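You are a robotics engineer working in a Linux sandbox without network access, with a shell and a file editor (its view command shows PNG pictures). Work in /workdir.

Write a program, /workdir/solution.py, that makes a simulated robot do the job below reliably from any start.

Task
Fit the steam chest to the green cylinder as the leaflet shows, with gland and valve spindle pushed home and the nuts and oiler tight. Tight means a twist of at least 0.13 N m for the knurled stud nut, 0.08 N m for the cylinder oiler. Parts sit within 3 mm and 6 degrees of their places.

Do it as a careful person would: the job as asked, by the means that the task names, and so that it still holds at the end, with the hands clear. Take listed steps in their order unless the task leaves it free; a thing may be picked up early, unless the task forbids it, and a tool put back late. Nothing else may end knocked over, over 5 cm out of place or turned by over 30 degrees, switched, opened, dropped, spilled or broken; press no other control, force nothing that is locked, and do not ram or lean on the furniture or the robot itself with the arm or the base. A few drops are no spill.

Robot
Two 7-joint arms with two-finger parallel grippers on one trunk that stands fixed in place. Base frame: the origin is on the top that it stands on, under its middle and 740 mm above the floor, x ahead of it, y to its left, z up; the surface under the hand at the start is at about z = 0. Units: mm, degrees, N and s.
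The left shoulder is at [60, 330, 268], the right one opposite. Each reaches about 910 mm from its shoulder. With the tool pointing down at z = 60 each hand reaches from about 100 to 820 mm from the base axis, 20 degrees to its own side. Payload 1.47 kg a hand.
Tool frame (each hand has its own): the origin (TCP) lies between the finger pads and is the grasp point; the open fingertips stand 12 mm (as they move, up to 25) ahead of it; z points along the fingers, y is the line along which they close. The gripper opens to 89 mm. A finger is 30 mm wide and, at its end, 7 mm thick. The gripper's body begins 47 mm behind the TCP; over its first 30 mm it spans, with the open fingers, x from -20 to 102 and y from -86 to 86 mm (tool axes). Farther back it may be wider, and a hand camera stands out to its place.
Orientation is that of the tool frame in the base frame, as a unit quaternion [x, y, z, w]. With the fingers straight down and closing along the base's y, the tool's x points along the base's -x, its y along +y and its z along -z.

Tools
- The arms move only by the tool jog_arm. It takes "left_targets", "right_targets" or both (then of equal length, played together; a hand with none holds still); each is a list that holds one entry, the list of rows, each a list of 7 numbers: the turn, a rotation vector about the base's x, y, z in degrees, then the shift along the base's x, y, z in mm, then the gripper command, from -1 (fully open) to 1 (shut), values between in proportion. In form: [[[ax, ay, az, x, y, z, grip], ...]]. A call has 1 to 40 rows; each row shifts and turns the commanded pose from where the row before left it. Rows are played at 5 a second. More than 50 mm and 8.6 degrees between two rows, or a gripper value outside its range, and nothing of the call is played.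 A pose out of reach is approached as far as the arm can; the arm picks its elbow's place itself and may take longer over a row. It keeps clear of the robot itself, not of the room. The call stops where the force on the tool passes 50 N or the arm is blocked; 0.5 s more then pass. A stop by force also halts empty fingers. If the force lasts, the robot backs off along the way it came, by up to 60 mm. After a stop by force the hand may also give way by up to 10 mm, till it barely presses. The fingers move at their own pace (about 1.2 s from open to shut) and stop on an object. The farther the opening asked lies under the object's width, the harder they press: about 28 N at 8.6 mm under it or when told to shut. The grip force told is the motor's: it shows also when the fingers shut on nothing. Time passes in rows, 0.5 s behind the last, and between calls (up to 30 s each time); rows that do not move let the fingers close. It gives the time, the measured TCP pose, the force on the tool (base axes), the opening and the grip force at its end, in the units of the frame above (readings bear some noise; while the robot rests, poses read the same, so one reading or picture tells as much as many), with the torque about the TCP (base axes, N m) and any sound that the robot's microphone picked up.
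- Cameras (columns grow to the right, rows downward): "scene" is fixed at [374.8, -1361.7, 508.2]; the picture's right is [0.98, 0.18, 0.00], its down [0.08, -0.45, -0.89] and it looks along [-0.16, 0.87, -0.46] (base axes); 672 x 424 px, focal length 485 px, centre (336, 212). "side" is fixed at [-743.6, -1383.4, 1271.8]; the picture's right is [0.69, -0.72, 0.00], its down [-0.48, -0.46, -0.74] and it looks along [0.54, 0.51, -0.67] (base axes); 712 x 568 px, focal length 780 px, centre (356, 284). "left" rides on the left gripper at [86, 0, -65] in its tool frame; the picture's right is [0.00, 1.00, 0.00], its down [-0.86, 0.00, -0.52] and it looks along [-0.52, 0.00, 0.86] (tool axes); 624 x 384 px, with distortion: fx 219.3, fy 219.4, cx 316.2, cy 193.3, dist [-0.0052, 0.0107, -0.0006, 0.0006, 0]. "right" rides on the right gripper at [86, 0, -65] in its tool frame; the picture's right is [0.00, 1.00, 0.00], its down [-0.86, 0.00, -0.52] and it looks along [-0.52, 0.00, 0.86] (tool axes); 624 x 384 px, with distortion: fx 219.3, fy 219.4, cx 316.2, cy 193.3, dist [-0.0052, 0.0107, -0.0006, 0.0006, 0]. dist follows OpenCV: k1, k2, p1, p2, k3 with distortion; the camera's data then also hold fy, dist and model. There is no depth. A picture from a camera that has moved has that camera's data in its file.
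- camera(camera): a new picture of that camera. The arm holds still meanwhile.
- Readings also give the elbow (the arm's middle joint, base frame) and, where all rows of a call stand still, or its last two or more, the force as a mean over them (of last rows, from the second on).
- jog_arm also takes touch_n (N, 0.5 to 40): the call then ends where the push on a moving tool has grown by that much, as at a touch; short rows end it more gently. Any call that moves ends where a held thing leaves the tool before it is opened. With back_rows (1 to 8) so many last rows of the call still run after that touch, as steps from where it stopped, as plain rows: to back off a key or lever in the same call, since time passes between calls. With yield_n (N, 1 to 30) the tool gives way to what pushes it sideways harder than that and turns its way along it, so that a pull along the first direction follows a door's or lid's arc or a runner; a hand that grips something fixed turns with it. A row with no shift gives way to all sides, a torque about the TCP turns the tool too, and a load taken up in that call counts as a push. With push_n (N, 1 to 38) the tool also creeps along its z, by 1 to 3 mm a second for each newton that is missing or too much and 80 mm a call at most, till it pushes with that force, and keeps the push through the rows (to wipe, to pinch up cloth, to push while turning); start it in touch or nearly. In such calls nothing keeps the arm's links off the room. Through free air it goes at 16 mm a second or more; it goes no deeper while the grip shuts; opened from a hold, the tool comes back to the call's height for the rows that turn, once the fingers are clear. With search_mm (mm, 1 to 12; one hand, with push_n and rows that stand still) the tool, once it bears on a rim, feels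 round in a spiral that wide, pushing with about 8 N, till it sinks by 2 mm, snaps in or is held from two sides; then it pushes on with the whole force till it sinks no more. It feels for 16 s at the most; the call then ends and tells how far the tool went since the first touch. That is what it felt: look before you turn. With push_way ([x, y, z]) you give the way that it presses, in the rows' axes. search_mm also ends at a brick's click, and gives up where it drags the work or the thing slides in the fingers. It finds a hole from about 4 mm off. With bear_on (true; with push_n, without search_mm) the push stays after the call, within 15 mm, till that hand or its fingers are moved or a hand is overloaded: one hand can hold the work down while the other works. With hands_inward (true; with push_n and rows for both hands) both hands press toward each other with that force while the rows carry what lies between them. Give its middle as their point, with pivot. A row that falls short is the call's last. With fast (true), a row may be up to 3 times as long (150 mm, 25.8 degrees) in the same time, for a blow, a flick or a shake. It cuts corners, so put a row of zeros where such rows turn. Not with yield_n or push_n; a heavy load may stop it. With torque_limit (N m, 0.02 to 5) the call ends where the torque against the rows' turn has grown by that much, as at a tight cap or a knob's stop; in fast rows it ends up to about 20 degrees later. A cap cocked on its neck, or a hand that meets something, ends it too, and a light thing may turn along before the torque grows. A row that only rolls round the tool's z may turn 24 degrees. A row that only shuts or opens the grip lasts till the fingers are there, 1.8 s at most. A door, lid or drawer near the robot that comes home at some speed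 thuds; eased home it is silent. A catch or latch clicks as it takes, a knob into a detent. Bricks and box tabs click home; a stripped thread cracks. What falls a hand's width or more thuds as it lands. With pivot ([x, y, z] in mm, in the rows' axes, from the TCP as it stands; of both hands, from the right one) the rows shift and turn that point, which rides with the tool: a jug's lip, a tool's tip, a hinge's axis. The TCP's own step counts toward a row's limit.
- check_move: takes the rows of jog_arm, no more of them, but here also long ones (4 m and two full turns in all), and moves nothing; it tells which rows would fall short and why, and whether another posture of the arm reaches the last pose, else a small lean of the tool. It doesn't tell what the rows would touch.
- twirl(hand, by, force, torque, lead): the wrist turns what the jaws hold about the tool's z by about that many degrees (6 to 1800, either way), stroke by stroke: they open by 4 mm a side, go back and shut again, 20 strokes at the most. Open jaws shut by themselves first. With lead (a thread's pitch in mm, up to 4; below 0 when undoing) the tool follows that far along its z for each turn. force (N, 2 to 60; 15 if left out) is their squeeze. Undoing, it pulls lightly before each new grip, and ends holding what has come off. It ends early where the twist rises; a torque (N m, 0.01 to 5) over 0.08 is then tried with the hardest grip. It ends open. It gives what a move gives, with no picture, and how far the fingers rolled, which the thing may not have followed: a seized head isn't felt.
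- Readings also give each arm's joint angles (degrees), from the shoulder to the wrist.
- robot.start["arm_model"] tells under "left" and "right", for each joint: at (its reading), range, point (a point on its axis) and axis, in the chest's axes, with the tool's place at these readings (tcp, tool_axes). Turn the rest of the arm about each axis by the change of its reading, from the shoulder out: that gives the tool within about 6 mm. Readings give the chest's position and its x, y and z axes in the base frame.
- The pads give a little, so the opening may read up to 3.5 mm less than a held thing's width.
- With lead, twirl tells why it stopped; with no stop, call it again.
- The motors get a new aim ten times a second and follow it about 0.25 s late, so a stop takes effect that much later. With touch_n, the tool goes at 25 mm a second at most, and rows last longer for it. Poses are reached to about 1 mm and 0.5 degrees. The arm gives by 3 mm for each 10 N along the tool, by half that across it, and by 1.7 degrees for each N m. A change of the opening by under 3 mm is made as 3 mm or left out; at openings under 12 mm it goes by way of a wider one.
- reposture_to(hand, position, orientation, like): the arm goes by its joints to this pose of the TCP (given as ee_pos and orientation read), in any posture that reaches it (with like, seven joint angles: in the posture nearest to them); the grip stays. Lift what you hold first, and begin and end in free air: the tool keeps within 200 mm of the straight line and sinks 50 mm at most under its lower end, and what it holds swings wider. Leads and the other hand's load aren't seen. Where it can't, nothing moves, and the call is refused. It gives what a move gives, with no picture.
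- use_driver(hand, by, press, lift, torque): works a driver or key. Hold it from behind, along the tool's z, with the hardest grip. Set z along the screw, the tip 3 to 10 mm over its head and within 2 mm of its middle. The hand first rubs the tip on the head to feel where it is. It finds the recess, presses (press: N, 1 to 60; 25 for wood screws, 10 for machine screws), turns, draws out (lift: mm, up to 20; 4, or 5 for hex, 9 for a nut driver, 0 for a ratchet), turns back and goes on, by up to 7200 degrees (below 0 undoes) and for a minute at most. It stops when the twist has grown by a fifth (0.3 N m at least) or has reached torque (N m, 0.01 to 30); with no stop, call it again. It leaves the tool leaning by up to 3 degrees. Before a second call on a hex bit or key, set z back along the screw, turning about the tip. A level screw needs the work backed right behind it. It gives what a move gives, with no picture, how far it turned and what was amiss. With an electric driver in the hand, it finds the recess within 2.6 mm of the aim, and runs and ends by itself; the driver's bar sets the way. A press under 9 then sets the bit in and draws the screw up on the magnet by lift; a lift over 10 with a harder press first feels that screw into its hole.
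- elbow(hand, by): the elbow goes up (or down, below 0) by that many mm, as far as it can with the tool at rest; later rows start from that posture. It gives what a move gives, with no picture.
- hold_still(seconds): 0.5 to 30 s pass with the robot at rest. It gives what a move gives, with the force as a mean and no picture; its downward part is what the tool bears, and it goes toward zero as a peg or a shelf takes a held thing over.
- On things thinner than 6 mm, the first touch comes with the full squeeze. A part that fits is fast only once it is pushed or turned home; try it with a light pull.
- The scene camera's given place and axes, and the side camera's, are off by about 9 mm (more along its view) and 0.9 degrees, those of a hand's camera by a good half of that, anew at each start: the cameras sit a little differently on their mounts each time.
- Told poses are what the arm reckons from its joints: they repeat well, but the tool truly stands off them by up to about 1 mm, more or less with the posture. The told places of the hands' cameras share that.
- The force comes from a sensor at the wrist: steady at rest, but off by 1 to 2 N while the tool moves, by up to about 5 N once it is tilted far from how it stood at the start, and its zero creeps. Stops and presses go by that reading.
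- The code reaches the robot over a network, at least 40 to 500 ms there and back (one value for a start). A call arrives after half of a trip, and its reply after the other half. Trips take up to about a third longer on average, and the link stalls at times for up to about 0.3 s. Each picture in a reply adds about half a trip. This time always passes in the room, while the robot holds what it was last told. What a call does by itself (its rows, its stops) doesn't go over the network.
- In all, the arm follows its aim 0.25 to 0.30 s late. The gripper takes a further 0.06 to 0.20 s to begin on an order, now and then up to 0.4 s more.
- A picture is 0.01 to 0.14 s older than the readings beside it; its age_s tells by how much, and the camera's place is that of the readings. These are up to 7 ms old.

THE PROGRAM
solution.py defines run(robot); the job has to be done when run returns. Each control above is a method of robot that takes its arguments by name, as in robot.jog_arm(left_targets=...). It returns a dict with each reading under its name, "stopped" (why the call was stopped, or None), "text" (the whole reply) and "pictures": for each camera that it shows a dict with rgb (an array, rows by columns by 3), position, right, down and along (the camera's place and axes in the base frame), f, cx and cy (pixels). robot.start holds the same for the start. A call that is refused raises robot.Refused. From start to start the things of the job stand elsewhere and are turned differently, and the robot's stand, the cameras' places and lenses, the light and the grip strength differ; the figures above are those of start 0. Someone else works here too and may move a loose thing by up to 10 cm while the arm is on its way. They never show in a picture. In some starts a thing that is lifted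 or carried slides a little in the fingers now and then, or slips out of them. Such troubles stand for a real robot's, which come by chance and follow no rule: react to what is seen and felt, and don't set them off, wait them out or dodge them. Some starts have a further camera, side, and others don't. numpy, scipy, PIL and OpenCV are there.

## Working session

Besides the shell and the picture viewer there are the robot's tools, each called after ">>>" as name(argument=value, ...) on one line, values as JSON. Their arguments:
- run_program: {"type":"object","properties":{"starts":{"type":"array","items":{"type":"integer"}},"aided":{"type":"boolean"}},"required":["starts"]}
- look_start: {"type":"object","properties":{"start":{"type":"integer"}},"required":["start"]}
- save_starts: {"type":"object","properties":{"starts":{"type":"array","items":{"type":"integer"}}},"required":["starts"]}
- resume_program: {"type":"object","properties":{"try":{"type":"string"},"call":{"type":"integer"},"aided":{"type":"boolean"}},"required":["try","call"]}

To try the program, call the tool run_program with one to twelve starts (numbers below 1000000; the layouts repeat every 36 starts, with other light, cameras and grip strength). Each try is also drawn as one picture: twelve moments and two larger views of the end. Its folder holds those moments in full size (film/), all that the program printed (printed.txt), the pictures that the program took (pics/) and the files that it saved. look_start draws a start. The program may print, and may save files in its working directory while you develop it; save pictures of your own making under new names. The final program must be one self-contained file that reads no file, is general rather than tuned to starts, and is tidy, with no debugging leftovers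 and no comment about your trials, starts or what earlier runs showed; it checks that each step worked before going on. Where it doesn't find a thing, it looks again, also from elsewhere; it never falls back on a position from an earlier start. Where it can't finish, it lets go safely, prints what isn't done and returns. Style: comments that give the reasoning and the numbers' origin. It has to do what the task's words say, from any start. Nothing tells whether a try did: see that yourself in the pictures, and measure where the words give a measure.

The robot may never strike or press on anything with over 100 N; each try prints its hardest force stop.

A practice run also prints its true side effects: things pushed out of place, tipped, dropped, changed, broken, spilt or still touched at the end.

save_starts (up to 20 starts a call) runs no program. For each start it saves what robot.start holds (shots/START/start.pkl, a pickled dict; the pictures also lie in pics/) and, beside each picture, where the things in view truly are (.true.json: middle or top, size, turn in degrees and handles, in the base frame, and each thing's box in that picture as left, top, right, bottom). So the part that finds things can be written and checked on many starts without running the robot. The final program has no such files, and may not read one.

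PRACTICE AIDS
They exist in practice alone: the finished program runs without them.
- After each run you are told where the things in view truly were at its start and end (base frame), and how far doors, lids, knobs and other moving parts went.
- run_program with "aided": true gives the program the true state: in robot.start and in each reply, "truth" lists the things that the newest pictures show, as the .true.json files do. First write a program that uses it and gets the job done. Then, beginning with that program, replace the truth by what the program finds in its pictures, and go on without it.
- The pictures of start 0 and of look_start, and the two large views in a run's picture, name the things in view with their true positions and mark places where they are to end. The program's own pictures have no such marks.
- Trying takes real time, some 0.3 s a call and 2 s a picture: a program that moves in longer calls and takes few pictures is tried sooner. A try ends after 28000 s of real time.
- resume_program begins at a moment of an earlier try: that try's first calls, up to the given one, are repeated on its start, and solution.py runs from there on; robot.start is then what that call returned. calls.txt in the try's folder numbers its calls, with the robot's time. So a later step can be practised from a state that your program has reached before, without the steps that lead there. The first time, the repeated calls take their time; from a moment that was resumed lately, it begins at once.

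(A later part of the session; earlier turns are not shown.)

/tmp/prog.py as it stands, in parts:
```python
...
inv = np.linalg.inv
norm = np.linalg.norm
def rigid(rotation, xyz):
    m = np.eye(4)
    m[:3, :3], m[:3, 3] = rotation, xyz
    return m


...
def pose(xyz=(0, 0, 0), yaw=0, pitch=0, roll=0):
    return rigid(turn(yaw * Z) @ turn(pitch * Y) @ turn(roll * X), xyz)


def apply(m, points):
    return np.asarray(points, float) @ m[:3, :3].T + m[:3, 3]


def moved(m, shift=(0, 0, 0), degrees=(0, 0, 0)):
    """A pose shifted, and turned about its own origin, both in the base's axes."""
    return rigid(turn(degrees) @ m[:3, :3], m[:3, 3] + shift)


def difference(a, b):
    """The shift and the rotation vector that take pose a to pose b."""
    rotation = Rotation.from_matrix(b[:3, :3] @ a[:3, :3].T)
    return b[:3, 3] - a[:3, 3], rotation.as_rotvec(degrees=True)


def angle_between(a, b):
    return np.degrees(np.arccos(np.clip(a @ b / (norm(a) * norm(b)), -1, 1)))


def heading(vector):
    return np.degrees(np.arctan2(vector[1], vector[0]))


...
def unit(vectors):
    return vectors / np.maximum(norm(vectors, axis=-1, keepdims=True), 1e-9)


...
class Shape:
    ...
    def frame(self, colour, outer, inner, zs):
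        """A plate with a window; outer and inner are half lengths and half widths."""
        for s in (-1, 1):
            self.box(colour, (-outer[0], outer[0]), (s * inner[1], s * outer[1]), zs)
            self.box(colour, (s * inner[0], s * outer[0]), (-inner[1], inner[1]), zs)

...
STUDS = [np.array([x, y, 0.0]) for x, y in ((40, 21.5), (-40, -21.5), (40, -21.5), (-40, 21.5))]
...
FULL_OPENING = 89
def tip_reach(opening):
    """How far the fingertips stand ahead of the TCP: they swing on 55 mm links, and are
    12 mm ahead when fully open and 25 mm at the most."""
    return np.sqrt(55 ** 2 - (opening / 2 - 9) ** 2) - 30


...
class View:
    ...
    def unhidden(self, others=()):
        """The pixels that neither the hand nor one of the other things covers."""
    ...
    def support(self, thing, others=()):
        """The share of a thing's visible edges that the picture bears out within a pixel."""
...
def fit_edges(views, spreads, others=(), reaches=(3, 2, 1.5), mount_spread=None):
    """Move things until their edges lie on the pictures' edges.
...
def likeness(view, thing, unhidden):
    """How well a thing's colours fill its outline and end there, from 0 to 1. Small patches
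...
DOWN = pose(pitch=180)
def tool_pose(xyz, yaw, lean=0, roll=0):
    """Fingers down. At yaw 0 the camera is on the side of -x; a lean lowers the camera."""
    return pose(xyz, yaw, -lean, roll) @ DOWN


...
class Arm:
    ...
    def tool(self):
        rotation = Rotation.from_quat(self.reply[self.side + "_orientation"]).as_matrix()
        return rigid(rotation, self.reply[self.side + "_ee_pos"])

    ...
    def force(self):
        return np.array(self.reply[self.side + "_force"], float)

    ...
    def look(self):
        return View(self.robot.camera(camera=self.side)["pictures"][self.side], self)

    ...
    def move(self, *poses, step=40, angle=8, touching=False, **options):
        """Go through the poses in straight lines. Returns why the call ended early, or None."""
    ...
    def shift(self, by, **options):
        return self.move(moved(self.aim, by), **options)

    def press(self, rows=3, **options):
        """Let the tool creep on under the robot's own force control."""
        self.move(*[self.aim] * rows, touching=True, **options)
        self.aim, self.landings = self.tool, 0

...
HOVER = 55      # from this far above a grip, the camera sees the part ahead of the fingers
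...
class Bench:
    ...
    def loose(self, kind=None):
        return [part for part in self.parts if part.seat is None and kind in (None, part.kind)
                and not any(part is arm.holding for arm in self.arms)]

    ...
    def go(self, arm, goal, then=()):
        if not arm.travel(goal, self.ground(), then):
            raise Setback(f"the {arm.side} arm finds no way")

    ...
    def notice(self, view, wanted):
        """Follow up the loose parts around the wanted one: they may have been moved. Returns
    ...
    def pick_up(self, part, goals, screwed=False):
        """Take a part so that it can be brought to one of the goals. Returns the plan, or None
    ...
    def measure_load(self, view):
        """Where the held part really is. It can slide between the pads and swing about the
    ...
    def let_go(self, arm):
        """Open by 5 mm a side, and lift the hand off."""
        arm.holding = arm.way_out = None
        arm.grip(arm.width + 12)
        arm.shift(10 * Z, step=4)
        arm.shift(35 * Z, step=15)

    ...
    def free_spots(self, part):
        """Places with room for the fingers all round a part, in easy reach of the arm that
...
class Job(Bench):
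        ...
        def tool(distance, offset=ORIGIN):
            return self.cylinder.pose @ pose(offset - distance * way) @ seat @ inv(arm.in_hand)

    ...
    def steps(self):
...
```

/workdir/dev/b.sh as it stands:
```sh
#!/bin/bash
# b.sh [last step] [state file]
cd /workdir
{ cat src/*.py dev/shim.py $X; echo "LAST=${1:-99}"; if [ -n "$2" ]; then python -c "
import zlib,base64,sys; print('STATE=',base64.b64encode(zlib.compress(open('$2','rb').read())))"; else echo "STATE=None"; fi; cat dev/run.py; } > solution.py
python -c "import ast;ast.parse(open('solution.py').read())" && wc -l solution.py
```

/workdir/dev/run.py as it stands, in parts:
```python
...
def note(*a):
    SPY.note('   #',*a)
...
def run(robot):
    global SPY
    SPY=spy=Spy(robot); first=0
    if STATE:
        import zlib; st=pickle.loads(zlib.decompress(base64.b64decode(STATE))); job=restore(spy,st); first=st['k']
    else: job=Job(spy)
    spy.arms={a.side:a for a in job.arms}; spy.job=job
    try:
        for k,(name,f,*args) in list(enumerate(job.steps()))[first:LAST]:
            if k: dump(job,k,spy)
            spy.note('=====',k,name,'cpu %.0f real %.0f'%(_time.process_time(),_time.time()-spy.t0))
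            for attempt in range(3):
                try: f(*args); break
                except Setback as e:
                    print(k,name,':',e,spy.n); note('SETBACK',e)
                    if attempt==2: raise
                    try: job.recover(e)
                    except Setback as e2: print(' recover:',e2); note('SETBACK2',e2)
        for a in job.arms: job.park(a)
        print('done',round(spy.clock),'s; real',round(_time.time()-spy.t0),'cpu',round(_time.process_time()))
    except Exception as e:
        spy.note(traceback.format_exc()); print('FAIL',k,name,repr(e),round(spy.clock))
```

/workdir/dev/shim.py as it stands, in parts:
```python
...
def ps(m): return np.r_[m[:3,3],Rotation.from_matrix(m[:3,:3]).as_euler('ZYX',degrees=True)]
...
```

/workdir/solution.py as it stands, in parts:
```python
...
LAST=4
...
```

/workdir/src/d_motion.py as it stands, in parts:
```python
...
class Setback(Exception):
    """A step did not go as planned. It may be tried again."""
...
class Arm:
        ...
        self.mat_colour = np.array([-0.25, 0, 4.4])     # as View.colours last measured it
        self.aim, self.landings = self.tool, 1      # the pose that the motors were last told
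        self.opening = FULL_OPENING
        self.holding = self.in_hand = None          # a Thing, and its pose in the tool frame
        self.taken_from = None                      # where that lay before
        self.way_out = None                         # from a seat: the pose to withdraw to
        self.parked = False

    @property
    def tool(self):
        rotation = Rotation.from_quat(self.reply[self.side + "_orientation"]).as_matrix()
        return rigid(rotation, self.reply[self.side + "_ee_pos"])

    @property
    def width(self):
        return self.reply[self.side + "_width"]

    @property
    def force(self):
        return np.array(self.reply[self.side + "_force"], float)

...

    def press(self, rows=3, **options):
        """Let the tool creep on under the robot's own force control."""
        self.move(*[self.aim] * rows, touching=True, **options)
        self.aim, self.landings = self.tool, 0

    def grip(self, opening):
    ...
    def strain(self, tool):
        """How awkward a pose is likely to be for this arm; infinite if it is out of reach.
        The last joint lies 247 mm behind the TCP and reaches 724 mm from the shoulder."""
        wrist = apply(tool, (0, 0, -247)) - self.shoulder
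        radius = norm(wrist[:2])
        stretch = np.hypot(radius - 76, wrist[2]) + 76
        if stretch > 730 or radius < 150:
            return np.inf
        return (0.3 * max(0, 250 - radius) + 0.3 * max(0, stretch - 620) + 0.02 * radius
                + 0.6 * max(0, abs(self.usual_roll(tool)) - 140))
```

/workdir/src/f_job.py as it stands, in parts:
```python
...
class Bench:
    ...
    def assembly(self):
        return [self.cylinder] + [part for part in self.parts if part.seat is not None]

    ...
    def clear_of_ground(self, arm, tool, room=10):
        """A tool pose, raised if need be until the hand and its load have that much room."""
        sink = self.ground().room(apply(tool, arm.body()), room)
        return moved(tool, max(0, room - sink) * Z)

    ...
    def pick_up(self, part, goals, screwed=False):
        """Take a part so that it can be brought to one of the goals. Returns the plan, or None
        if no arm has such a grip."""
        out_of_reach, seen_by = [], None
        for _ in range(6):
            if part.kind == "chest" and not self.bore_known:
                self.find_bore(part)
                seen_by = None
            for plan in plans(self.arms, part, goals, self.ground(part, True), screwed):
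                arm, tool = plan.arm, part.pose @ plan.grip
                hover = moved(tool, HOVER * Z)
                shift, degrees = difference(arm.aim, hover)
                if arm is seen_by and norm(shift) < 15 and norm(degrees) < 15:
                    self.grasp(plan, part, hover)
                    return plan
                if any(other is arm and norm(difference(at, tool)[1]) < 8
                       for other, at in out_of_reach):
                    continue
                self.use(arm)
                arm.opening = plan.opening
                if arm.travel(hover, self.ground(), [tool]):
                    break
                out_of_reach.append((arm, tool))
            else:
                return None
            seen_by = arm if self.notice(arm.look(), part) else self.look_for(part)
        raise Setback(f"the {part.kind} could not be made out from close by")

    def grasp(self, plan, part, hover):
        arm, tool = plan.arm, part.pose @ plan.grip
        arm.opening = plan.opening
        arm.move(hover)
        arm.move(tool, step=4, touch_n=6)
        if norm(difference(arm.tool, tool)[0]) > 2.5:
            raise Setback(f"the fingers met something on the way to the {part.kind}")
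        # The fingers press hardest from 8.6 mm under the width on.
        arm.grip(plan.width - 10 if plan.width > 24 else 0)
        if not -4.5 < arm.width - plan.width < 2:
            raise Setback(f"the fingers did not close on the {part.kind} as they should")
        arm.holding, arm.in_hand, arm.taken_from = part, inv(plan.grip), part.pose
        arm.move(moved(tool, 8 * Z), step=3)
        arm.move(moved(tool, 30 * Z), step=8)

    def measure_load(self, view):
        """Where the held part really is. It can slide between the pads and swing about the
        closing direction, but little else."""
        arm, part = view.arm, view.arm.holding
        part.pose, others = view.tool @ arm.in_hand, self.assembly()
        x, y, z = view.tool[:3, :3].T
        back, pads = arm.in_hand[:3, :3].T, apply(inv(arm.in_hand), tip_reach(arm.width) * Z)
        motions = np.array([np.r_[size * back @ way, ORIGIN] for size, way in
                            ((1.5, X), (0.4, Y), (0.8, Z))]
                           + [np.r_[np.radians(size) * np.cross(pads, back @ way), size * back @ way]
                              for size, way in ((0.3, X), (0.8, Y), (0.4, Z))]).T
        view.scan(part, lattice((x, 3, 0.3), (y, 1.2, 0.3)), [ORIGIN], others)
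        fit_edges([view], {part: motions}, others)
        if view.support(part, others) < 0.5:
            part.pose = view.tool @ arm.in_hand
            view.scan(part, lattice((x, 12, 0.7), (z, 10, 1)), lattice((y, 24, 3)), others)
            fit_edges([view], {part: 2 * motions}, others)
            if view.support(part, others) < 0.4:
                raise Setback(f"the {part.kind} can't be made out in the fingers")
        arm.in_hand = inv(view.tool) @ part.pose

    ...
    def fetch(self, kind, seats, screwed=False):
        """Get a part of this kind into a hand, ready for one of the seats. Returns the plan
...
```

```bash
cd /workdir; for r in 027_start5 030_start5; do grep -B4 -m2 "left the tool" runs/$r/printed.txt | sed 's/, /,/g; s/  */ /g' | cut -c1-200; echo; done; dev/L 038_start20 3 170 | sed -n 12,45p
```

```text
 [([355.0,194.0,13.0],-131.0,0)]
press 12 [298.1 13.3 103.5] [89.92 -0.16 -0. ] F [-2.6,3.4,16.7] T [0.09,0.11,0.06] w 43.2 3.3 t 179.3 ['stops so far: 1,the hardest at 50 N']
 [([355.0,194.0,13.0],-131.0,0)]
 [-0.98,1.83,12.12]
lift [297.7 13.4 103.8] [90. -0.08 -0.08] F [-0.3,0.2,1.2] T [0.03,0.04,-0.01] w 43.5 0.3 t 182.2 stopped in row 1 (left hand): the held thing left the tool; the commanded pose is now the measured one

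 [(' chest',[296.0,26.0,93.0],0),(' gland',[296.0,-24.0,92.0],6),('pindle',[296.0,-25.0,92.0],20),(' chest',[296.0,26.0,93.0],0),(' gland',[296.0,-24.0,92.0],6),('pindle',[296.0,-25.0,92.0],19)]
grip 28 [296.5 -44.7 166.4] [ 0.34 -0. 0. ] F [0.1,0.2,-0.7] T [-0.03,0.01,0.0] w 28.1 0.1 t 321.7 []
grip 0 [297.2 -90.5 114.5] [90. 0.16 -0.32] F [-0.6,-1.8,4.9] T [0.0,0.01,0.04] w 0.0 20.2 t 334.1 []
 [(' chest',[296.0,26.0,93.0],0),(' gland',[296.0,-24.0,92.0],7),('pindle',[296.0,-25.0,92.0],20),(' chest',[296.0,26.0,93.0],0),(' gland',[296.0,-24.0,92.0],7),('pindle',[296.0,-25.0,92.0],20)]
pull 0 [297. -99.8 113.2] [90. 0.32 -0.32] F [0.0,0.1,0.2] T [-0.01,0.02,0.02] w 0.0 20.0 t 336.9 stopped in row 2 (right hand): the held thing left the tool; the commanded pose is now the measured on
 [(' chest',[296.0,26.0,93.0],0),(' gland',[296.0,-24.0,92.0],7),('pindle',[296.0,-25.0,92.0],21),(' chest',[296.0,26.0,93.0],0),(' gland',[296.0,-24.0,92.0],7),('pindle',[296.0,-25.0,92.0],21)]
pull 1 [ 296.9 -109.7 113.1] [90. 0.32 -0.32] F [-0.1,0.0,-0.5] T [-0.01,-0.01,0.01] w 0.0 21.1 t 339.1 stopped in row 2 (right hand): the held thing left the tool; the commanded pose is now the measu

107 232s r 3 [155.4 133.9 59.8 114.2 -0.1 -0.2] e [-0.6 0.2 1.1] F [0.0,0.2,-6.5] T [-0.03,0.01,0.01] w 58.1 J7 112.6 ['head pan,tilt: [1.6,64.2]']
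109 234s r 8 [197.8 112. 151.7 107. 0.3 -0. ] e [-98.7 52. -15.5] F [-0.1,0.2,-0.2] T [-0.04,-0.02,0.01] w 48.1 J7 119.8 stopped in row 4: the held thing left the tool; t
 # SETBACK the chest slipped out of the fingers
110 236s r 1 [197.6 112. 151.3 107.1 0.2 -0.1] e [-0.2 0. -0.4] F [-0.1,0.4,-0.1] T [-0.06,-0.01,0.0] w 59.9 J7 119.9 ['head pan,tilt: [1.6,64.2]']
111 237s r 3 [197.6 112.6 162.7 107.1 0.3 -0. ] e [-0.2 0.6 1. ] F [-0.3,0.5,-0.1] T [-0.06,-0.03,0.0] w 59.9 J7 120.4 ['head pan,tilt: [1.6,64.2]']
112 238s r 3 [198.1 112.1 196.6 107.1 0.3 -0.2] e [ 0.5 -0.5 -1.1] F [-0.1,0.3,-0.3] T [-0.06,-0.01,-0.01] w 59.9 J7 121.7 ['head pan,tilt: [1.6,64.2]']
114 247s r 36 [158.8 108.3 102.6 0. 0. 0. ] e [ 0.4 -1.9 -0.7] F [0.1,0.4,0.1] T [-0.06,0.02,0.01] w 88.8 J7 -115.7 ['head pan,tilt: [1.6,64.2]']
115 camera right
117 256s r 31 [184.9 102.2 102.5 137.5 -0.1 -0. ] e [-1.5 -2.8 -0.5] F [-0.1,0.4,-0.1] T [-0.07,-0.01,0.02] w 88.8 J7 77.6 ['head pan,tilt: [1.6,64.2]']
118 camera right
120 262s r 20 [157. 128.9 83.3 -77.2 -0. -0.2] e [-0.9 -1.1 -0.4] F [-0.1,0.5,0.0] T [-0.06,0.0,0.01] w 72.2 J7 -47.0 ['head pan,tilt: [1.6,64.2]']
121 camera right
122 264s r 1 [156.9 128.9 83.2 -77.4 0.1 -0.1] e [-0.7 -1.7 -0.5] F [-0.1,0.0,-0.3] T [0.0,-0.02,0.01] w 72.2 J7 -46.8 ['head pan,tilt: [1.6,64.2]']
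123 268s r 14 {'touch_n': 6} [157.8 129.3 28.3 -77.4 0.1 -0.1] e [ 0.2 -1.3 -0.4] F [-0.2,0.3,0.0] T [-0.04,-0.02,0.0] w 72.2 J7 -53.0 ['head pan,tilt: [1.6,64.2]']
124 270s r 1 [157.5 129.3 28.5 -77.9 0.1 -0.1] e [-0.1 -1. -0.1] F [-0.7,-0.4,-0.1] T [0.23,-0.08,0.05] w 58.1 J7 -52.5 ['head pan,tilt: [1.6,64.2]']
125 271s r 3 [157. 128.8 35.7 -77.9 0.2 -0.1] e [-0.6 -1.8 -1. ] F [-0.5,-0.3,-6.5] T [-0.07,-0.07,0.02] w 58.1 J7 -51.7 ['head pan,tilt: [1.6,64.2]']
126 272s r 3 [157.5 129.3 59.1 -77.9 0.1 -0.1] e [-0.1 -1.3 0.4] F [-0.2,0.3,-6.4] T [-0.07,-0.01,0.01] w 58.1 J7 -49.4 ['head pan,tilt: [1.6,64.2]']
128 276s r 9 [297.3 -31.5 166.8 -89.1 -0.1 0.2] e [-0.3 -1.5 -0.3] F [-0.1,0.3,-6.3] T [-0.08,-0.01,0.0] w 58.1 J7 -55.1 ['head pan,tilt: [1.6,64.2]']
129 camera right
130 278s r 3 [298. 11. 167.8 -89.7 -0.5 0.2] e [-0.2 0.3 0.8] F [-0.1,0.3,-6.4] T [-0.07,-0.01,0.01] w 58.1 J7 -46.6 ['head pan,tilt: [1.6,64.2]']
131 279s r 1 {'touch_n': 5} [297.3 10.6 163. -89.6 -0.5 0.3] e [-0.9 -0.1 -0.5] F [-0.1,0.2,-6.3] T [-0.07,0.01,0.02] w 58.1 J7 -46.4 ['head pan,tilt: [1.6,64.2]']
132 284s r 40 {'touch_n': 3} [297.3 10.2 141.2 -90.2 -0.4 -0.2] e [-0.8 -0.5 25.6] F [-0.1,0.2,-6.5] T [-0.08,0.0,0.02] w 58.1 J7 -43.1 stopped in row 20: TOUCH
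 # slide chest 31.7 [-0.92 -0.5 -0. ]
133 285s r 3 {'push_n': 4,'push_way': [0.0,0.0,-1.0]} [297.5 10.9 141. -90.2 -0.9 -0.1] e [ 0.2 0.7 -0.2] F [-1.4,0.9,-1.5] T [0.12,0.17,-0.01] w 58.1 J7 -43.4 ['head pan
 # press 31.5 [-0.72 0.2 -0. ]
134 293s r 3 {'push_n': 4,'push_way': [0.0,0.0,-1.0],'search_mm': 2.5} [296. 13.4 115.6 -90.1 6.7 1.2] e [ -1.5 2.5 -25.4] F [0.6,3.3,-6.7] T [0.0,-0.07,-0.02] w 58.1 J7 
 # press 6.1 [-2.26 2.68 -0. ]
135 294s r 7 {'touch_n': 3} [296. 13.1 114.3 -90.1 6.7 1.2] e [-0. -0.3 6.3] F [1.1,3.3,-7.7] T [0.05,-0.05,0.01] w 58.1 J7 -21.5 stopped in row 3: TOUCH
 # slide chest 4.8 [-2.26 2.38 -0. ]
136 296s r 3 {'push_n': 4,'push_way': [0.0,0.0,-1.0]} [296.1 13. 111.6 -90.1 6.7 1.1] e [ 0.1 -0.1 -2.7] F [0.3,1.5,-5.0] T [0.02,0.01,0.02] w 58.1 J7 -21.0 ['head pan,ti
 # press 2.1 [-2.17 2.28 -0. ]
137 313s r 3 {'push_n': 4,'push_way': [0.0,0.0,-1.0],'search_mm': 2.5} [296.4 12.1 108.4 -88.9 6. 0.4] e [ 0.3 -0.9 -3.2] F [-3.7,10.2,-5.1] T [-0.11,0.05,-0.33] w 58.1 J
 # press -1.1 [-1.87 1.38 -0. ]
138 314s r 1 {'touch_n': 3} [296.4 12.1 108.5 -89. 5.9 0.4] e [-0. -0. 0.5] F [-3.7,10.1,-5.0] T [-0.09,0.05,-0.32] w 58.1 J7 -23.3 ['head pan,tilt: [1.6,64.2]']
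```

```bash
cd /workdir; cat > dev/x2.py <<'E'
def exp(self):
    part=min(self.loose('gasket'), key=lambda p: norm(p.centre - self.cylinder.centre))
    spot=self.free_spots(part)[0]; goal=pose(spot,heading(part.pose[:,0]))
    plan=self.pick_up(part,[(moved(goal,20*Z),0)]); arm=plan.arm
    self.go(arm, moved(goal, 30 * Z) @ inv(arm.in_hand))
    for mode in ('push2','rise3.0','rise2.4','push4','rise3.6'):
        if arm.holding:
            arm.move(moved(goal,-3*Z)@inv(arm.in_hand),step=2,touch_n=3,touching=True)
            self.let_go(arm)
        part.pose=goal
        grip=rigid(DOWN[:3,:3],(0,0,tip_reach(72)))
        if angle_between((part.pose@grip)[:3,0],arm.aim[:3,0])>90: grip=grip@pose(yaw=180)
        arm.opening=72; arm.move(moved(part.pose@grip,55*Z))
        note('seen',self.notice(arm.look(),part),ps(part.pose)); goal=part.pose
        grip=rigid(DOWN[:3,:3],(0,0,tip_reach(72)))
        if angle_between((part.pose@grip)[:3,0],arm.aim[:3,0])>90: grip=grip@pose(yaw=180)
        arm.move(moved(part.pose@grip,5*Z),step=10)
        arm.move(moved(part.pose@grip,-3*Z),step=1,touch_n=2,touching=True)
        z0=arm.tool[2,3]
        if mode[0]=='p':
            arm.opening=48; arm.press(rows=8,push_n=float(mode[4:]))
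        else:
            arm.shift(float(mode[4:])*Z,touching=True); arm.grip(48)
        w=arm.width; z1=arm.tool[2,3]; F=arm.force; ih=inv(arm.tool)@part.pose
        arm.shift(8*Z,step=3); arm.shift(22*Z,step=8); arm.move(arm.aim,arm.aim)
        print(mode,'touch z',z0,'closed',z1,w,F,'lifted',arm.width,arm.force)
        if arm.width>54:
            arm.holding,arm.in_hand=part,ih; self.measure_load(arm.look()); print('  in hand',ps(ih),ps(arm.in_hand))
Job.steps=lambda self:[None,('exp',exp,self)]
E
X=dev/x2.py dev/b.sh 2 runs/038_start8/s01_48.pkl
```

```text
1945 solution.py
```

>>> resume_program(try="038_start8", call=48, aided=true)

```text
start 8: the program ran to its end; ended at 185 s after 62 calls; force stops 0; side effects: none; picture: runs/040_start8/film.png
truly, at the start (base frame, mm): copper gasket middle [275.0, 239.0, 21.0], turned -79.0 degrees; steam chest middle [409.0, 7.0, 13.0], turned 92.0 degrees; slide valve middle [198.0, 48.0, 11.0], turned -130.0 degrees; brass gland middle [111.0, -86.0, 10.0], turned -71.0 degrees; valve spindle middle [230.0, -211.0, 25.0], turned -79.0 degrees; copper gasket middle [369.0, 256.0, 21.0], turned -79.0 degrees; chest cover middle [91.0, 99.0, 13.0], turned -53.0 degrees; cylinder oiler middle [300.0, -160.0, 12.0], turned 133.0 degrees; knurled stud nut middle [376.0, -71.0, 6.0], turned -110.0 degrees; knurled stud nut middle [266.0, -304.0, 6.0], turned 134.0 degrees; knurled stud nut middle [201.0, -66.0, 6.0], turned -150.0 degrees; knurled stud nut middle [410.0, 145.0, 6.0], turned 152.0 degrees; leaflet middle [575.0, 84.0, 133.0], turned -88.0 degrees; gasket rack middle [322.0, 247.0, 10.0], turned -79.0 degrees; green cylinder middle [296.0, -4.0, 65.0], turned -90.0 degrees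; spindle rest middle [230.0, -214.0, 14.0], turned -79.0 degrees
truly, at the end (base frame, mm): copper gasket middle [442.0, -283.0, 1.0], turned -79.0 degrees; steam chest middle [409.0, 7.0, 13.0], turned 92.0 degrees; slide valve middle [198.0, 48.0, 11.0], turned -130.0 degrees; brass gland middle [111.0, -86.0, 10.0], turned -71.0 degrees; valve spindle middle [230.0, -211.0, 25.0], turned -79.0 degrees; copper gasket middle [369.0, 256.0, 21.0], turned -79.0 degrees; chest cover middle [91.0, 99.0, 13.0], turned -53.0 degrees; cylinder oiler middle [300.0, -160.0, 12.0], turned 133.0 degrees; knurled stud nut middle [376.0, -71.0, 6.0], turned -110.0 degrees; knurled stud nut middle [266.0, -304.0, 6.0], turned 134.0 degrees; knurled stud nut middle [201.0, -66.0, 6.0], turned -150.0 degrees; knurled stud nut middle [410.0, 145.0, 6.0], turned 152.0 degrees; steel spoke middle [256.0, 681.0, 22.0], turned 1.0 degrees; idler gear middle [131.0, -640.0, 19.0], turned -73.0 degrees; steel spoke middle [256.0, 642.0, 22.0], turned 0.0 degrees; steel spoke middle [256.0, 603.0, 22.0], turned -1.0 degrees
push2 touch z 17.7 closed 25.6 48.4 [-0.1  0.   0.2] lifted 48.4 [-0.2  0.   0. ]
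rise3.0 touch z 17.9 closed 24.9 46.3 [-2.  -0.4 10.7] lifted 48.4 [ 0.2 -0.3 -0.1]
rise2.4 touch z 17.8 closed 25.3 44.4 [-1.6 -0.1  7.1] lifted 48.0 [ 0.1 -0.1 -0.2]
push4 touch z 18.2 closed 25.3 47.6 [ 0.3 -0.1 -0.1] lifted 47.6 [ 0.   0.  -0.1]
rise3.6 touch z 18.3 closed 25.1 48.0 [0.  0.  2.1] lifted 48.0 [-0.2 -0.2  0. ]
done 185 s; real 62 cpu 3
```

```bash
cd /workdir; cat > dev/x2.py <<'E'
def exp(self):
    part=min(self.loose('gasket'), key=lambda p: norm(p.centre - self.cylinder.centre))
    spot=self.free_spots(part)[0]; goal=pose(spot,heading(part.pose[:,0]))
    plan=self.pick_up(part,[(moved(goal,20*Z),0)]); arm=plan.arm
    self.go(arm, moved(goal, 30 * Z) @ inv(arm.in_hand))
    for lean,push,op in ((0,2,57),(0,12,57),(0,25,56),(30,2,57),(30,10,56),(15,10,56),(45,10,56),(30,10,48)):
        if arm.holding:
            arm.move(moved(goal,-3*Z)@inv(arm.in_hand),step=2,touch_n=3,touching=True)
            self.let_go(arm)
        part.pose=goal
        def at(w):
            t=tool_pose(part.pose[:3,3],heading(part.pose[:,0]),lean)
            if angle_between(t[:3,0],arm.aim[:3,0])>90: t=tool_pose(part.pose[:3,3],heading(part.pose[:,0])+180,lean)
            P=apply(t,[(x,0,tip_reach(w)) for x in((-15,15) if lean else (0,))]); return moved(t,part.pose[:3,3]-P[P[:,2].argmin()])
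        arm.opening=70; arm.move(moved(at(70),55*Z))
        note('seen',self.notice(arm.look(),part),ps(part.pose)); goal=part.pose
        arm.move(moved(at(70),6*Z),step=10); arm.grip(62)
        arm.move(moved(at(62),-3*Z),step=1,touch_n=2,touching=True)
        z0=arm.tool[2,3]-at(62)[2,3]
        if push>2: arm.shift(-0.3*(push-5)*Z,touching=True,step=1.5)
        z00=arm.tool[2,3]-at(62)[2,3]; F0=arm.force
        arm.grip(op); arm.move(arm.aim,arm.aim,touching=True)
        w=arm.width; z1=arm.tool[2,3]-at(58)[2,3]; F=arm.force; ih=inv(arm.tool)@part.pose; g=arm.reply[arm.side+'_grasp_force']
        arm.shift(12*Z,step=2,touching=True); arm.shift(22*Z,step=8); arm.move(arm.aim,arm.aim)
        print((lean,push,op),'touch z %.1f %.1f F%.1f closed %.1f'%(z0,z00,F0[2],z1),w,g,F,'lifted',arm.width,arm.force,arm.reply[arm.side+'_grasp_force'])
        if arm.force[2]<-.35 and arm.reply[arm.side+'_grasp_force']>10:
            arm.holding,arm.in_hand=part,ih; self.measure_load(arm.look()); print('  in hand',ps(ih),ps(arm.in_hand))
Job.steps=lambda self:[None,('exp',exp,self)]
E
X=dev/x2.py dev/b.sh 2 runs/038_start8/s01_48.pkl
```

```text
1944 solution.py
```

>>> resume_program(try="038_start8", call=48)

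```text
start 8: the program ran to its end; ended at 258 s after 115 calls; force stops 0; side effects: sc gasket1 is still touched; picture: runs/041_start8/film.png
truly, at the start (base frame, mm): copper gasket middle [275.0, 239.0, 21.0], turned -79.0 degrees; steam chest middle [409.0, 7.0, 13.0], turned 92.0 degrees; slide valve middle [198.0, 48.0, 11.0], turned -130.0 degrees; brass gland middle [111.0, -86.0, 10.0], turned -71.0 degrees; valve spindle middle [230.0, -211.0, 25.0], turned -79.0 degrees; copper gasket middle [369.0, 256.0, 21.0], turned -79.0 degrees; chest cover middle [91.0, 99.0, 13.0], turned -53.0 degrees; cylinder oiler middle [300.0, -160.0, 12.0], turned 133.0 degrees; knurled stud nut middle [376.0, -71.0, 6.0], turned -110.0 degrees; knurled stud nut middle [266.0, -304.0, 6.0], turned 134.0 degrees; knurled stud nut middle [201.0, -66.0, 6.0], turned -150.0 degrees; knurled stud nut middle [410.0, 145.0, 6.0], turned 152.0 degrees; leaflet middle [575.0, 84.0, 133.0], turned -88.0 degrees; gasket rack middle [322.0, 247.0, 10.0], turned -79.0 degrees; green cylinder middle [296.0, -4.0, 65.0], turned -90.0 degrees; spindle rest middle [230.0, -214.0, 14.0], turned -79.0 degrees
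truly, at the end (base frame, mm): copper gasket middle [441.0, -284.0, 33.0], turned -80.0 degrees; steam chest middle [409.0, 7.0, 13.0], turned 92.0 degrees; slide valve middle [198.0, 48.0, 11.0], turned -130.0 degrees; brass gland middle [111.0, -86.0, 10.0], turned -71.0 degrees; valve spindle middle [230.0, -211.0, 25.0], turned -79.0 degrees; copper gasket middle [369.0, 256.0, 21.0], turned -79.0 degrees; chest cover middle [91.0, 99.0, 13.0], turned -53.0 degrees; cylinder oiler middle [300.0, -160.0, 12.0], turned 133.0 degrees; knurled stud nut middle [376.0, -71.0, 6.0], turned -110.0 degrees; knurled stud nut middle [266.0, -304.0, 6.0], turned 134.0 degrees; knurled stud nut middle [201.0, -66.0, 6.0], turned -150.0 degrees; knurled stud nut middle [410.0, 145.0, 6.0], turned 152.0 degrees; spindle rest middle [230.0, -214.0, 14.0], turned -79.0 degrees; steel spoke middle [256.0, 681.0, 22.0], turned 1.0 degrees; steel spoke middle [256.0, 642.0, 22.0], turned 0.0 degrees; steel spoke middle [256.0, 603.0, 22.0], turned -1.0 degrees
(0, 2, 57) touch z 0.1 0.1 F0.7 closed 1.7 56.4 1.0 [-1.4 -0.4  6.6] lifted 56.0 [-0.1 -0.3  0. ] 0.0
(0, 12, 57) touch z 0.3 0.1 F5.9 closed 0.4 57.5 2.0 [-1.2 -0.5  8.3] lifted 56.8 [ 0.1 -0.1  0.1] 0.0
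(0, 25, 56) touch z 0.3 -0.1 F19.7 closed 1.0 57.3 9.6 [-3.9  0.9 23.3] lifted 56.4 [-0.1 -0.1  0.1] 0.1
(30, 2, 57) touch z 0.1 0.1 F0.3 closed 0.2 58.0 3.7 [-0.1  0.5  2.7] lifted 58.0 [ 0.3  0.2 -0.9] 4.4
(30, 10, 56) touch z 0.2 0.2 F3.0 closed 0.5 58.0 17.4 [-1.6 -0.4  6.6] lifted 58.0 [-0.1 -0.3 -1.2] 17.1
  in hand [ 15.89  -1.    21.3   -0.18  30.05 179.93] [ 16.45  -0.48  21.45  -0.21  30.08 179.99]
(15, 10, 56) touch z 0.1 0.0 F2.8 closed 0.2 58.0 15.5 [-1.2  1.1  5.7] lifted 58.0 [-0.4  0.  -1. ] 15.8
  in hand [  15.4    -1.24   21.38    0.2    14.78 -179.94] [  16.49   -0.43   21.56   -0.05   14.82 -179.92]
(45, 10, 56) touch z 2.1 1.9 F2.5 closed 1.6 56.0 0.5 [-0.1  0.3  5. ] lifted 55.6 [ 0.4  0.  -0.1] 0.0
(30, 10, 48) touch z 0.2 0.2 F3.3 closed 0.1 58.0 25.1 [ 1.5 -0.4  5.8] lifted 58.0 [ 0.7 -0.3 -0.5] 25.0
  in hand [  15.73    1.09   20.93 -179.99  -30.13  179.97] [ 16.1   -0.47  21.59 180.   -30.13 179.94]
FAIL 1 exp Setback('the right arm finds no way') 258
```

```bash
cd /workdir; cp -r src /tmp/src_bak1; python - <<'E'
import re
def sub(f,a,b,n=1):
    s=open(f).read(); assert a in s,(f,a); open(f,'w').write(s.replace(a,b,n))
d='src/d_motion.py'
sub(d,'''    @property
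    def twist(self):
        """The torque on the tool about its own z."""
        return float(np.dot(self.reply[self.side + "_wrist_torque"], self.tool[:3, 2]))
''','''    @property
    def wrench(self):
        """The force and the torque on the tool."""
        return np.array([self.force, self.reply[self.side + "_wrist_torque"]], float)
''')
sub(d,'''    def press(self, rows=3, **options):
        """Let the tool creep on under the robot's own force control."""
        self.move(*[self.aim] * rows, touching=True, **options)
        self.aim, self.landings = self.tool, 0
''','''    def press(self, poses, newtons, way, **options):
        """Go through poses while the robot's force control keeps up a push along a way."""
        stopped = self.move(*poses, push_n=newtons, push_way=[float(c) for c in way],
                            touching=True, **options)
        self.aim = moved(self.aim, ((self.tool - self.aim)[:3, 3] @ way) * way)
        return stopped

    def wiggle(self, way, radius):
        """Push a part lightly along a way while it circles three times, out and back in, and
        rocks a little, so that it passes over the place where it drops in."""
        a = unit(np.cross(way, Y if abs(way[2]) > 0.5 else Z))
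        b, phases = np.cross(way, a), np.linspace(0, np.pi, 25)[1:]
        self.press([moved(self.aim, radius * abs(np.sin(t)) ** 0.7
                          * (np.cos(6 * t) * a + np.sin(6 * t) * b), 0.4 * np.sin(10 * t) * way)
                    for t in phases], 3, way)

    def relax(self, zero, way, turning=True):
        """Follow what has pushed the tool across a way, or twisted it, since the wrench read
        zero. The arm gives by 1.5 to 3 mm for 10 N, and by 1.7 degrees for each N m."""
        force, torque = self.wrench - zero
        force, torque = force - (force @ way) * way, (torque @ way) * way * turning
        if norm(force) > 1 or norm(torque) > 0.08:
            self.move(moved(self.aim, np.clip(0.2 * force, -2, 2), 1.7 * torque), touching=True)
''')
sub(d,'''        if stretch > 730 or radius < 150:
            return np.inf
        return (0.3 * max(0, 250 - radius) + 0.3 * max(0, stretch - 620) + 0.02 * radius
''','''        # The arm also has to pass the pole, and the other arm's column with its bulky joints.
        pole, other = (norm(foot - np.clip(foot @ wrist[:2] / radius ** 2, 0, 1) * wrist[:2])
                       for foot in (-self.shoulder[:2], -2 * self.shoulder[:2] * (0, 1)))
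        if stretch > 730 or radius < 150 or pole < 90 or other < 130:
            return np.inf
        return (0.3 * max(0, 250 - radius) + 0.3 * max(0, stretch - 620) + 0.02 * radius
                + 0.8 * max(0, 160 - pole) + 0.5 * max(0, 220 - other)
''')
f='src/f_job.py'
s=open(f).read()
a=s.index('    def grasp(self'); b=s.index('    def measure_load')
s=s[:a]+'''    def grasp(self, plan, part):
        """From above, close the fingers on a part."""
        arm, tool = plan.arm, part.pose @ plan.grip
        arm.opening = plan.opening
        arm.move(moved(tool, HOVER * Z))
        arm.move(tool, step=4, touch_n=6)
        if norm(difference(arm.tool, tool)[0]) > 2.5:
            raise Setback(f"the fingers met something on the way to the {part.kind}")
        # The fingers press hardest from 8.6 mm under the width on.
        arm.grip(plan.width - 10 if plan.width > 24 else 0)
        if not -4.5 < arm.width - plan.width < 2:
            raise Setback(f"the fingers did not close on the {part.kind} as they should")
        arm.holding, arm.in_hand = part, inv(plan.grip)

'''+s[b:]
s=s.replace('''                    self.grasp(plan, part, hover)
                    return plan
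''','''                    arm.taken_from = part.pose
                    self.grasp(plan, part)
                    arm.shift(8 * Z, step=3)
                    arm.shift(22 * Z, step=8)
                    return plan
''')
open(f,'w').write(s)
E
cat > src/g_steps.py <<'E'


# ------------------------------------------------------------------------------------------
# The assembly
# ------------------------------------------------------------------------------------------
def any_yaw(place, step):
    return [pose(place, yaw) for yaw in range(0, 360, step)]


def any_roll(place):
    return [pose(place, roll=roll) for roll in range(0, 360, 60)]


# A step of the leaflet, in the cylinder's frame. The part goes to one of its seats along way,
# from lead mm before it, where it is still 4 to 6 mm clear. It counts as fitted within slack of
# its seat. One that is screwed on is turned until it takes the twist.
Step = collections.namedtuple("Step", "name kind seats way lead slack twist")
STEPS = [
    Step("the first gasket", "gasket", any_yaw(78 * Z, 180), -Z, 56, (2, 2, 1.5), 0),
    # The chest's window leaves the valve 1 mm on either side.
    Step("the slide valve", "valve", any_yaw(78 * Z, 180), -Z, 8, (1.3, 0.8, 1.3), 0),
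    Step("the chest", "chest", [pose(80 * Z)], -Z, 54, (2, 2, 1.5), 0),
    Step("the gland", "gland", any_roll((48, 0, 93)), -X, 18, (1.5, 2.5, 2.5), 0),
    Step("the valve spindle", "spindle", any_roll((62, 0, 93)), -X, 110, (1.5, 2.5, 2.5), 0),
    Step("the second gasket", "gasket", any_yaw(106 * Z, 180), -Z, 28, (2, 2, 2), 0),
    Step("the cover", "cover", any_yaw(108 * Z, 180), -Z, 26, (2, 2, 2), 0),
    *(Step(f"nut {number}", "nut", any_yaw(stud + 116 * Z, 30), -Z, 18, (2.5, 2.5, 2), 0.16)
      for number, stud in enumerate(STUDS, 1)),
    Step("the oiler", "oiler", any_yaw(124 * Z, 30), -Z, 13, (2.5, 2.5, 2), 0.11),
]


class Job(Bench):
    def measure_assembly(self, view):
        """Fit the cylinder, and the parts on it within their play."""
        others = self.assembly() + self.loose() + [view.arm.holding] * bool(view.arm.holding)
        spreads = {part: [0.3, 0.3, 0.1, 0.1, 0.1, 0.3] for part in self.assembly()}
        spreads[self.cylinder] = [1.5, 1.5, 0.7, 0.1, 0.1, 0.7]
        fit_edges([view], spreads, others)
        note("assembly", ps(self.cylinder.pose), [round(view.support(t, others), 2) for t in self.assembly()])

    def look_at_seat(self, arm, seat, grip, then=()):
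        """A picture with the seat under the camera and any load out of the line of sight. The
        hand is turned as it is for fitting, so that the arm's errors are much the same."""
        at = self.cylinder.pose @ seat
        tool = rigid((at @ grip)[:3, :3], at[:3, 3]) @ pose((-45, 0, -80))
        self.go(arm, self.clear_of_ground(arm, tool), then)
        return arm.look()

    def tool_before(self, arm, step, seat, distance):
        """Where the tool is when its load is that far from its seat."""
        return self.cylinder.pose @ pose(-distance * step.way) @ seat @ inv(arm.in_hand)

    def distance_left(self, arm, step, seat):
        return float((seat - inv(self.cylinder.pose) @ arm.tool @ arm.in_hand)[:3, 3] @ step.way)

    def take_aim(self, arm, step, seat):
        """Carry the load to the start of its way, measuring it and the assembly as it nears."""
        view = self.look_at_seat(arm, seat, inv(arm.in_hand), [
            self.tool_before(arm, step, seat, distance) for distance in (step.lead, 0)])
        for again in (step.way[2] == 0, False):     # a level way starts far from that view
            self.measure_load(view)
            self.measure_assembly(view)
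            start = self.tool_before(arm, step, seat, step.lead)
            arm.move(moved(start, max(arm.aim[2, 3] - start[2, 3], 0) * Z), step=20)
            arm.way_out = start
            arm.move(start, step=5, touch_n=5)
            if not again:
                break
            view = arm.look()

    def slide_in(self, arm, step, seat, stop):
        """Advance the load at 6 mm a second until it bears, or is stop mm from its seat. The
        play on the studs is 0.7 mm and the arm is no truer than that, so a part often catches;
        from there on it is steered by feel alone. Returns whether it got there."""
        way, zero = self.cylinder.pose[:3, :3] @ step.way, arm.wrench
        left, catches = self.distance_left(arm, step, seat), 0
        for _ in range(12):
            before = left
            arm.shift((left - (stop or -2)) * way, step=1.2, touch_n=3, touching=True)
            arm.relax(zero, way)
            left = self.distance_left(arm, step, seat)
            note("slide", step.kind, round(left, 1), (arm.wrench - zero).ravel())
            catches = catches + 1 if left > before - 2 else 1
            if left < stop + 1.8 or catches > 4:
                break
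            # Before it has entered, a part may be farther off than its play.
            arm.wiggle(way, 1.4 + 0.4 * (catches - 1) * (left > step.lead - 8))
            arm.relax(zero, way)
        if left < stop + 1.8 and step.way[2] == 0:
            # Push it home, with half of the force that would shift the cylinder. Then ease
            # off, or it would spring back when let go.
            arm.press([arm.aim] * 6, 6, way)
            note("home", round(self.distance_left(arm, step, seat), 1), (arm.wrench - zero).ravel())
            arm.shift(0.2 * min((arm.force - zero[0]) @ way + 1, 0) * way, touching=True)
            note("eased", round(self.distance_left(arm, step, seat), 1), (arm.wrench - zero).ravel())
        return left < stop + 1.8

    def insert(self, plan, step, seat):
        """Bring the held part to its seat, or to the start of its thread, 5 mm above that."""
        arm = plan.arm
        for _ in range(3):
            if arm.way_out is None:
                self.take_aim(arm, step, seat)
            if self.slide_in(arm, step, seat, 5 if step.twist else plan.lift):
                return
            self.withdraw(arm)
        raise Setback(f"the {step.kind} catches on its way in")

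    def withdraw(self, arm):
        way = unit((arm.way_out - arm.aim)[:3, 3])
        arm.move(arm.way_out, step=3, touch_n=10, touching=True)
        arm.way_out = None

    def inspect(self, plan, part, step, seat):
        """Find a part that has been let go at its seat or on the way there. Returns its offset
        from the seat, or None if it is not there."""
        arm = plan.arm
        arm.opening = FULL_OPENING
        view = self.look_at_seat(arm, seat, plan.grip)
        part.seat, part.pose = seat, self.cylinder.pose @ seat
        spreads = {other: [0.3, 0.3, 0.1, 0.1, 0.1, 0.3] for other in self.assembly()}
        spreads[self.cylinder] = [1.5, 1.5, 0.7, 0.1, 0.1, 0.7]
        spreads[part] = [2, 2, 1, 2, 2, 2]
        fit_edges([view], spreads, self.loose())
        shift, degrees = difference(seat, inv(self.cylinder.pose) @ part.pose)
        note("seated", part.kind, shift, degrees, round(view.support(part, self.assembly()), 2),
             round(likeness(view, part, view.unhidden()), 2), ps(self.cylinder.pose))
        return shift

    def screw_down(self, plan, step, seat):
        pass

    def fit(self, step):
        plan, seat = self.fetch(step.kind, step.seats, screwed=step.twist > 0)
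        arm, part = plan.arm, plan.arm.holding
        for _ in range(4):
            self.insert(plan, step, seat)
            if step.twist:
                self.screw_down(plan, step, seat)
            part.pose = arm.tool @ arm.in_hand
            self.let_go(arm)
            offset = self.inspect(plan, part, step, seat)
            if (np.abs(offset) < step.slack).all():
                return
            part.seat, arm.opening = None, plan.opening
            self.go(arm, moved(part.pose @ plan.grip, HOVER * Z))
            self.grasp(plan, part)
            arm.way_out = self.tool_before(arm, step, seat, step.lead)
            arm.move(self.tool_before(arm, step, seat, max(-offset @ step.way, 0) + 3), step=1,
                     angle=1, touch_n=8, touching=True)
        raise Setback(f"the {step.kind} does not stay in its place")
E
python - <<'E'
s=open('/workdir/dev/run.py').read()
s=s.replace("list(enumerate(job.steps()))[first:LAST]","list(enumerate(job.steps() if hasattr(job,'steps') else [('set up',job.set_up)]+[(s.name,job.fit,s) for s in STEPS]))[first:LAST]")
s=s.replace("for k,(name,f,*args) in","for k,(name,f,*args) in")
open('/workdir/dev/run.py','w').write(s)
E
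dev/b.sh 8
```

```text
1930 solution.py
```

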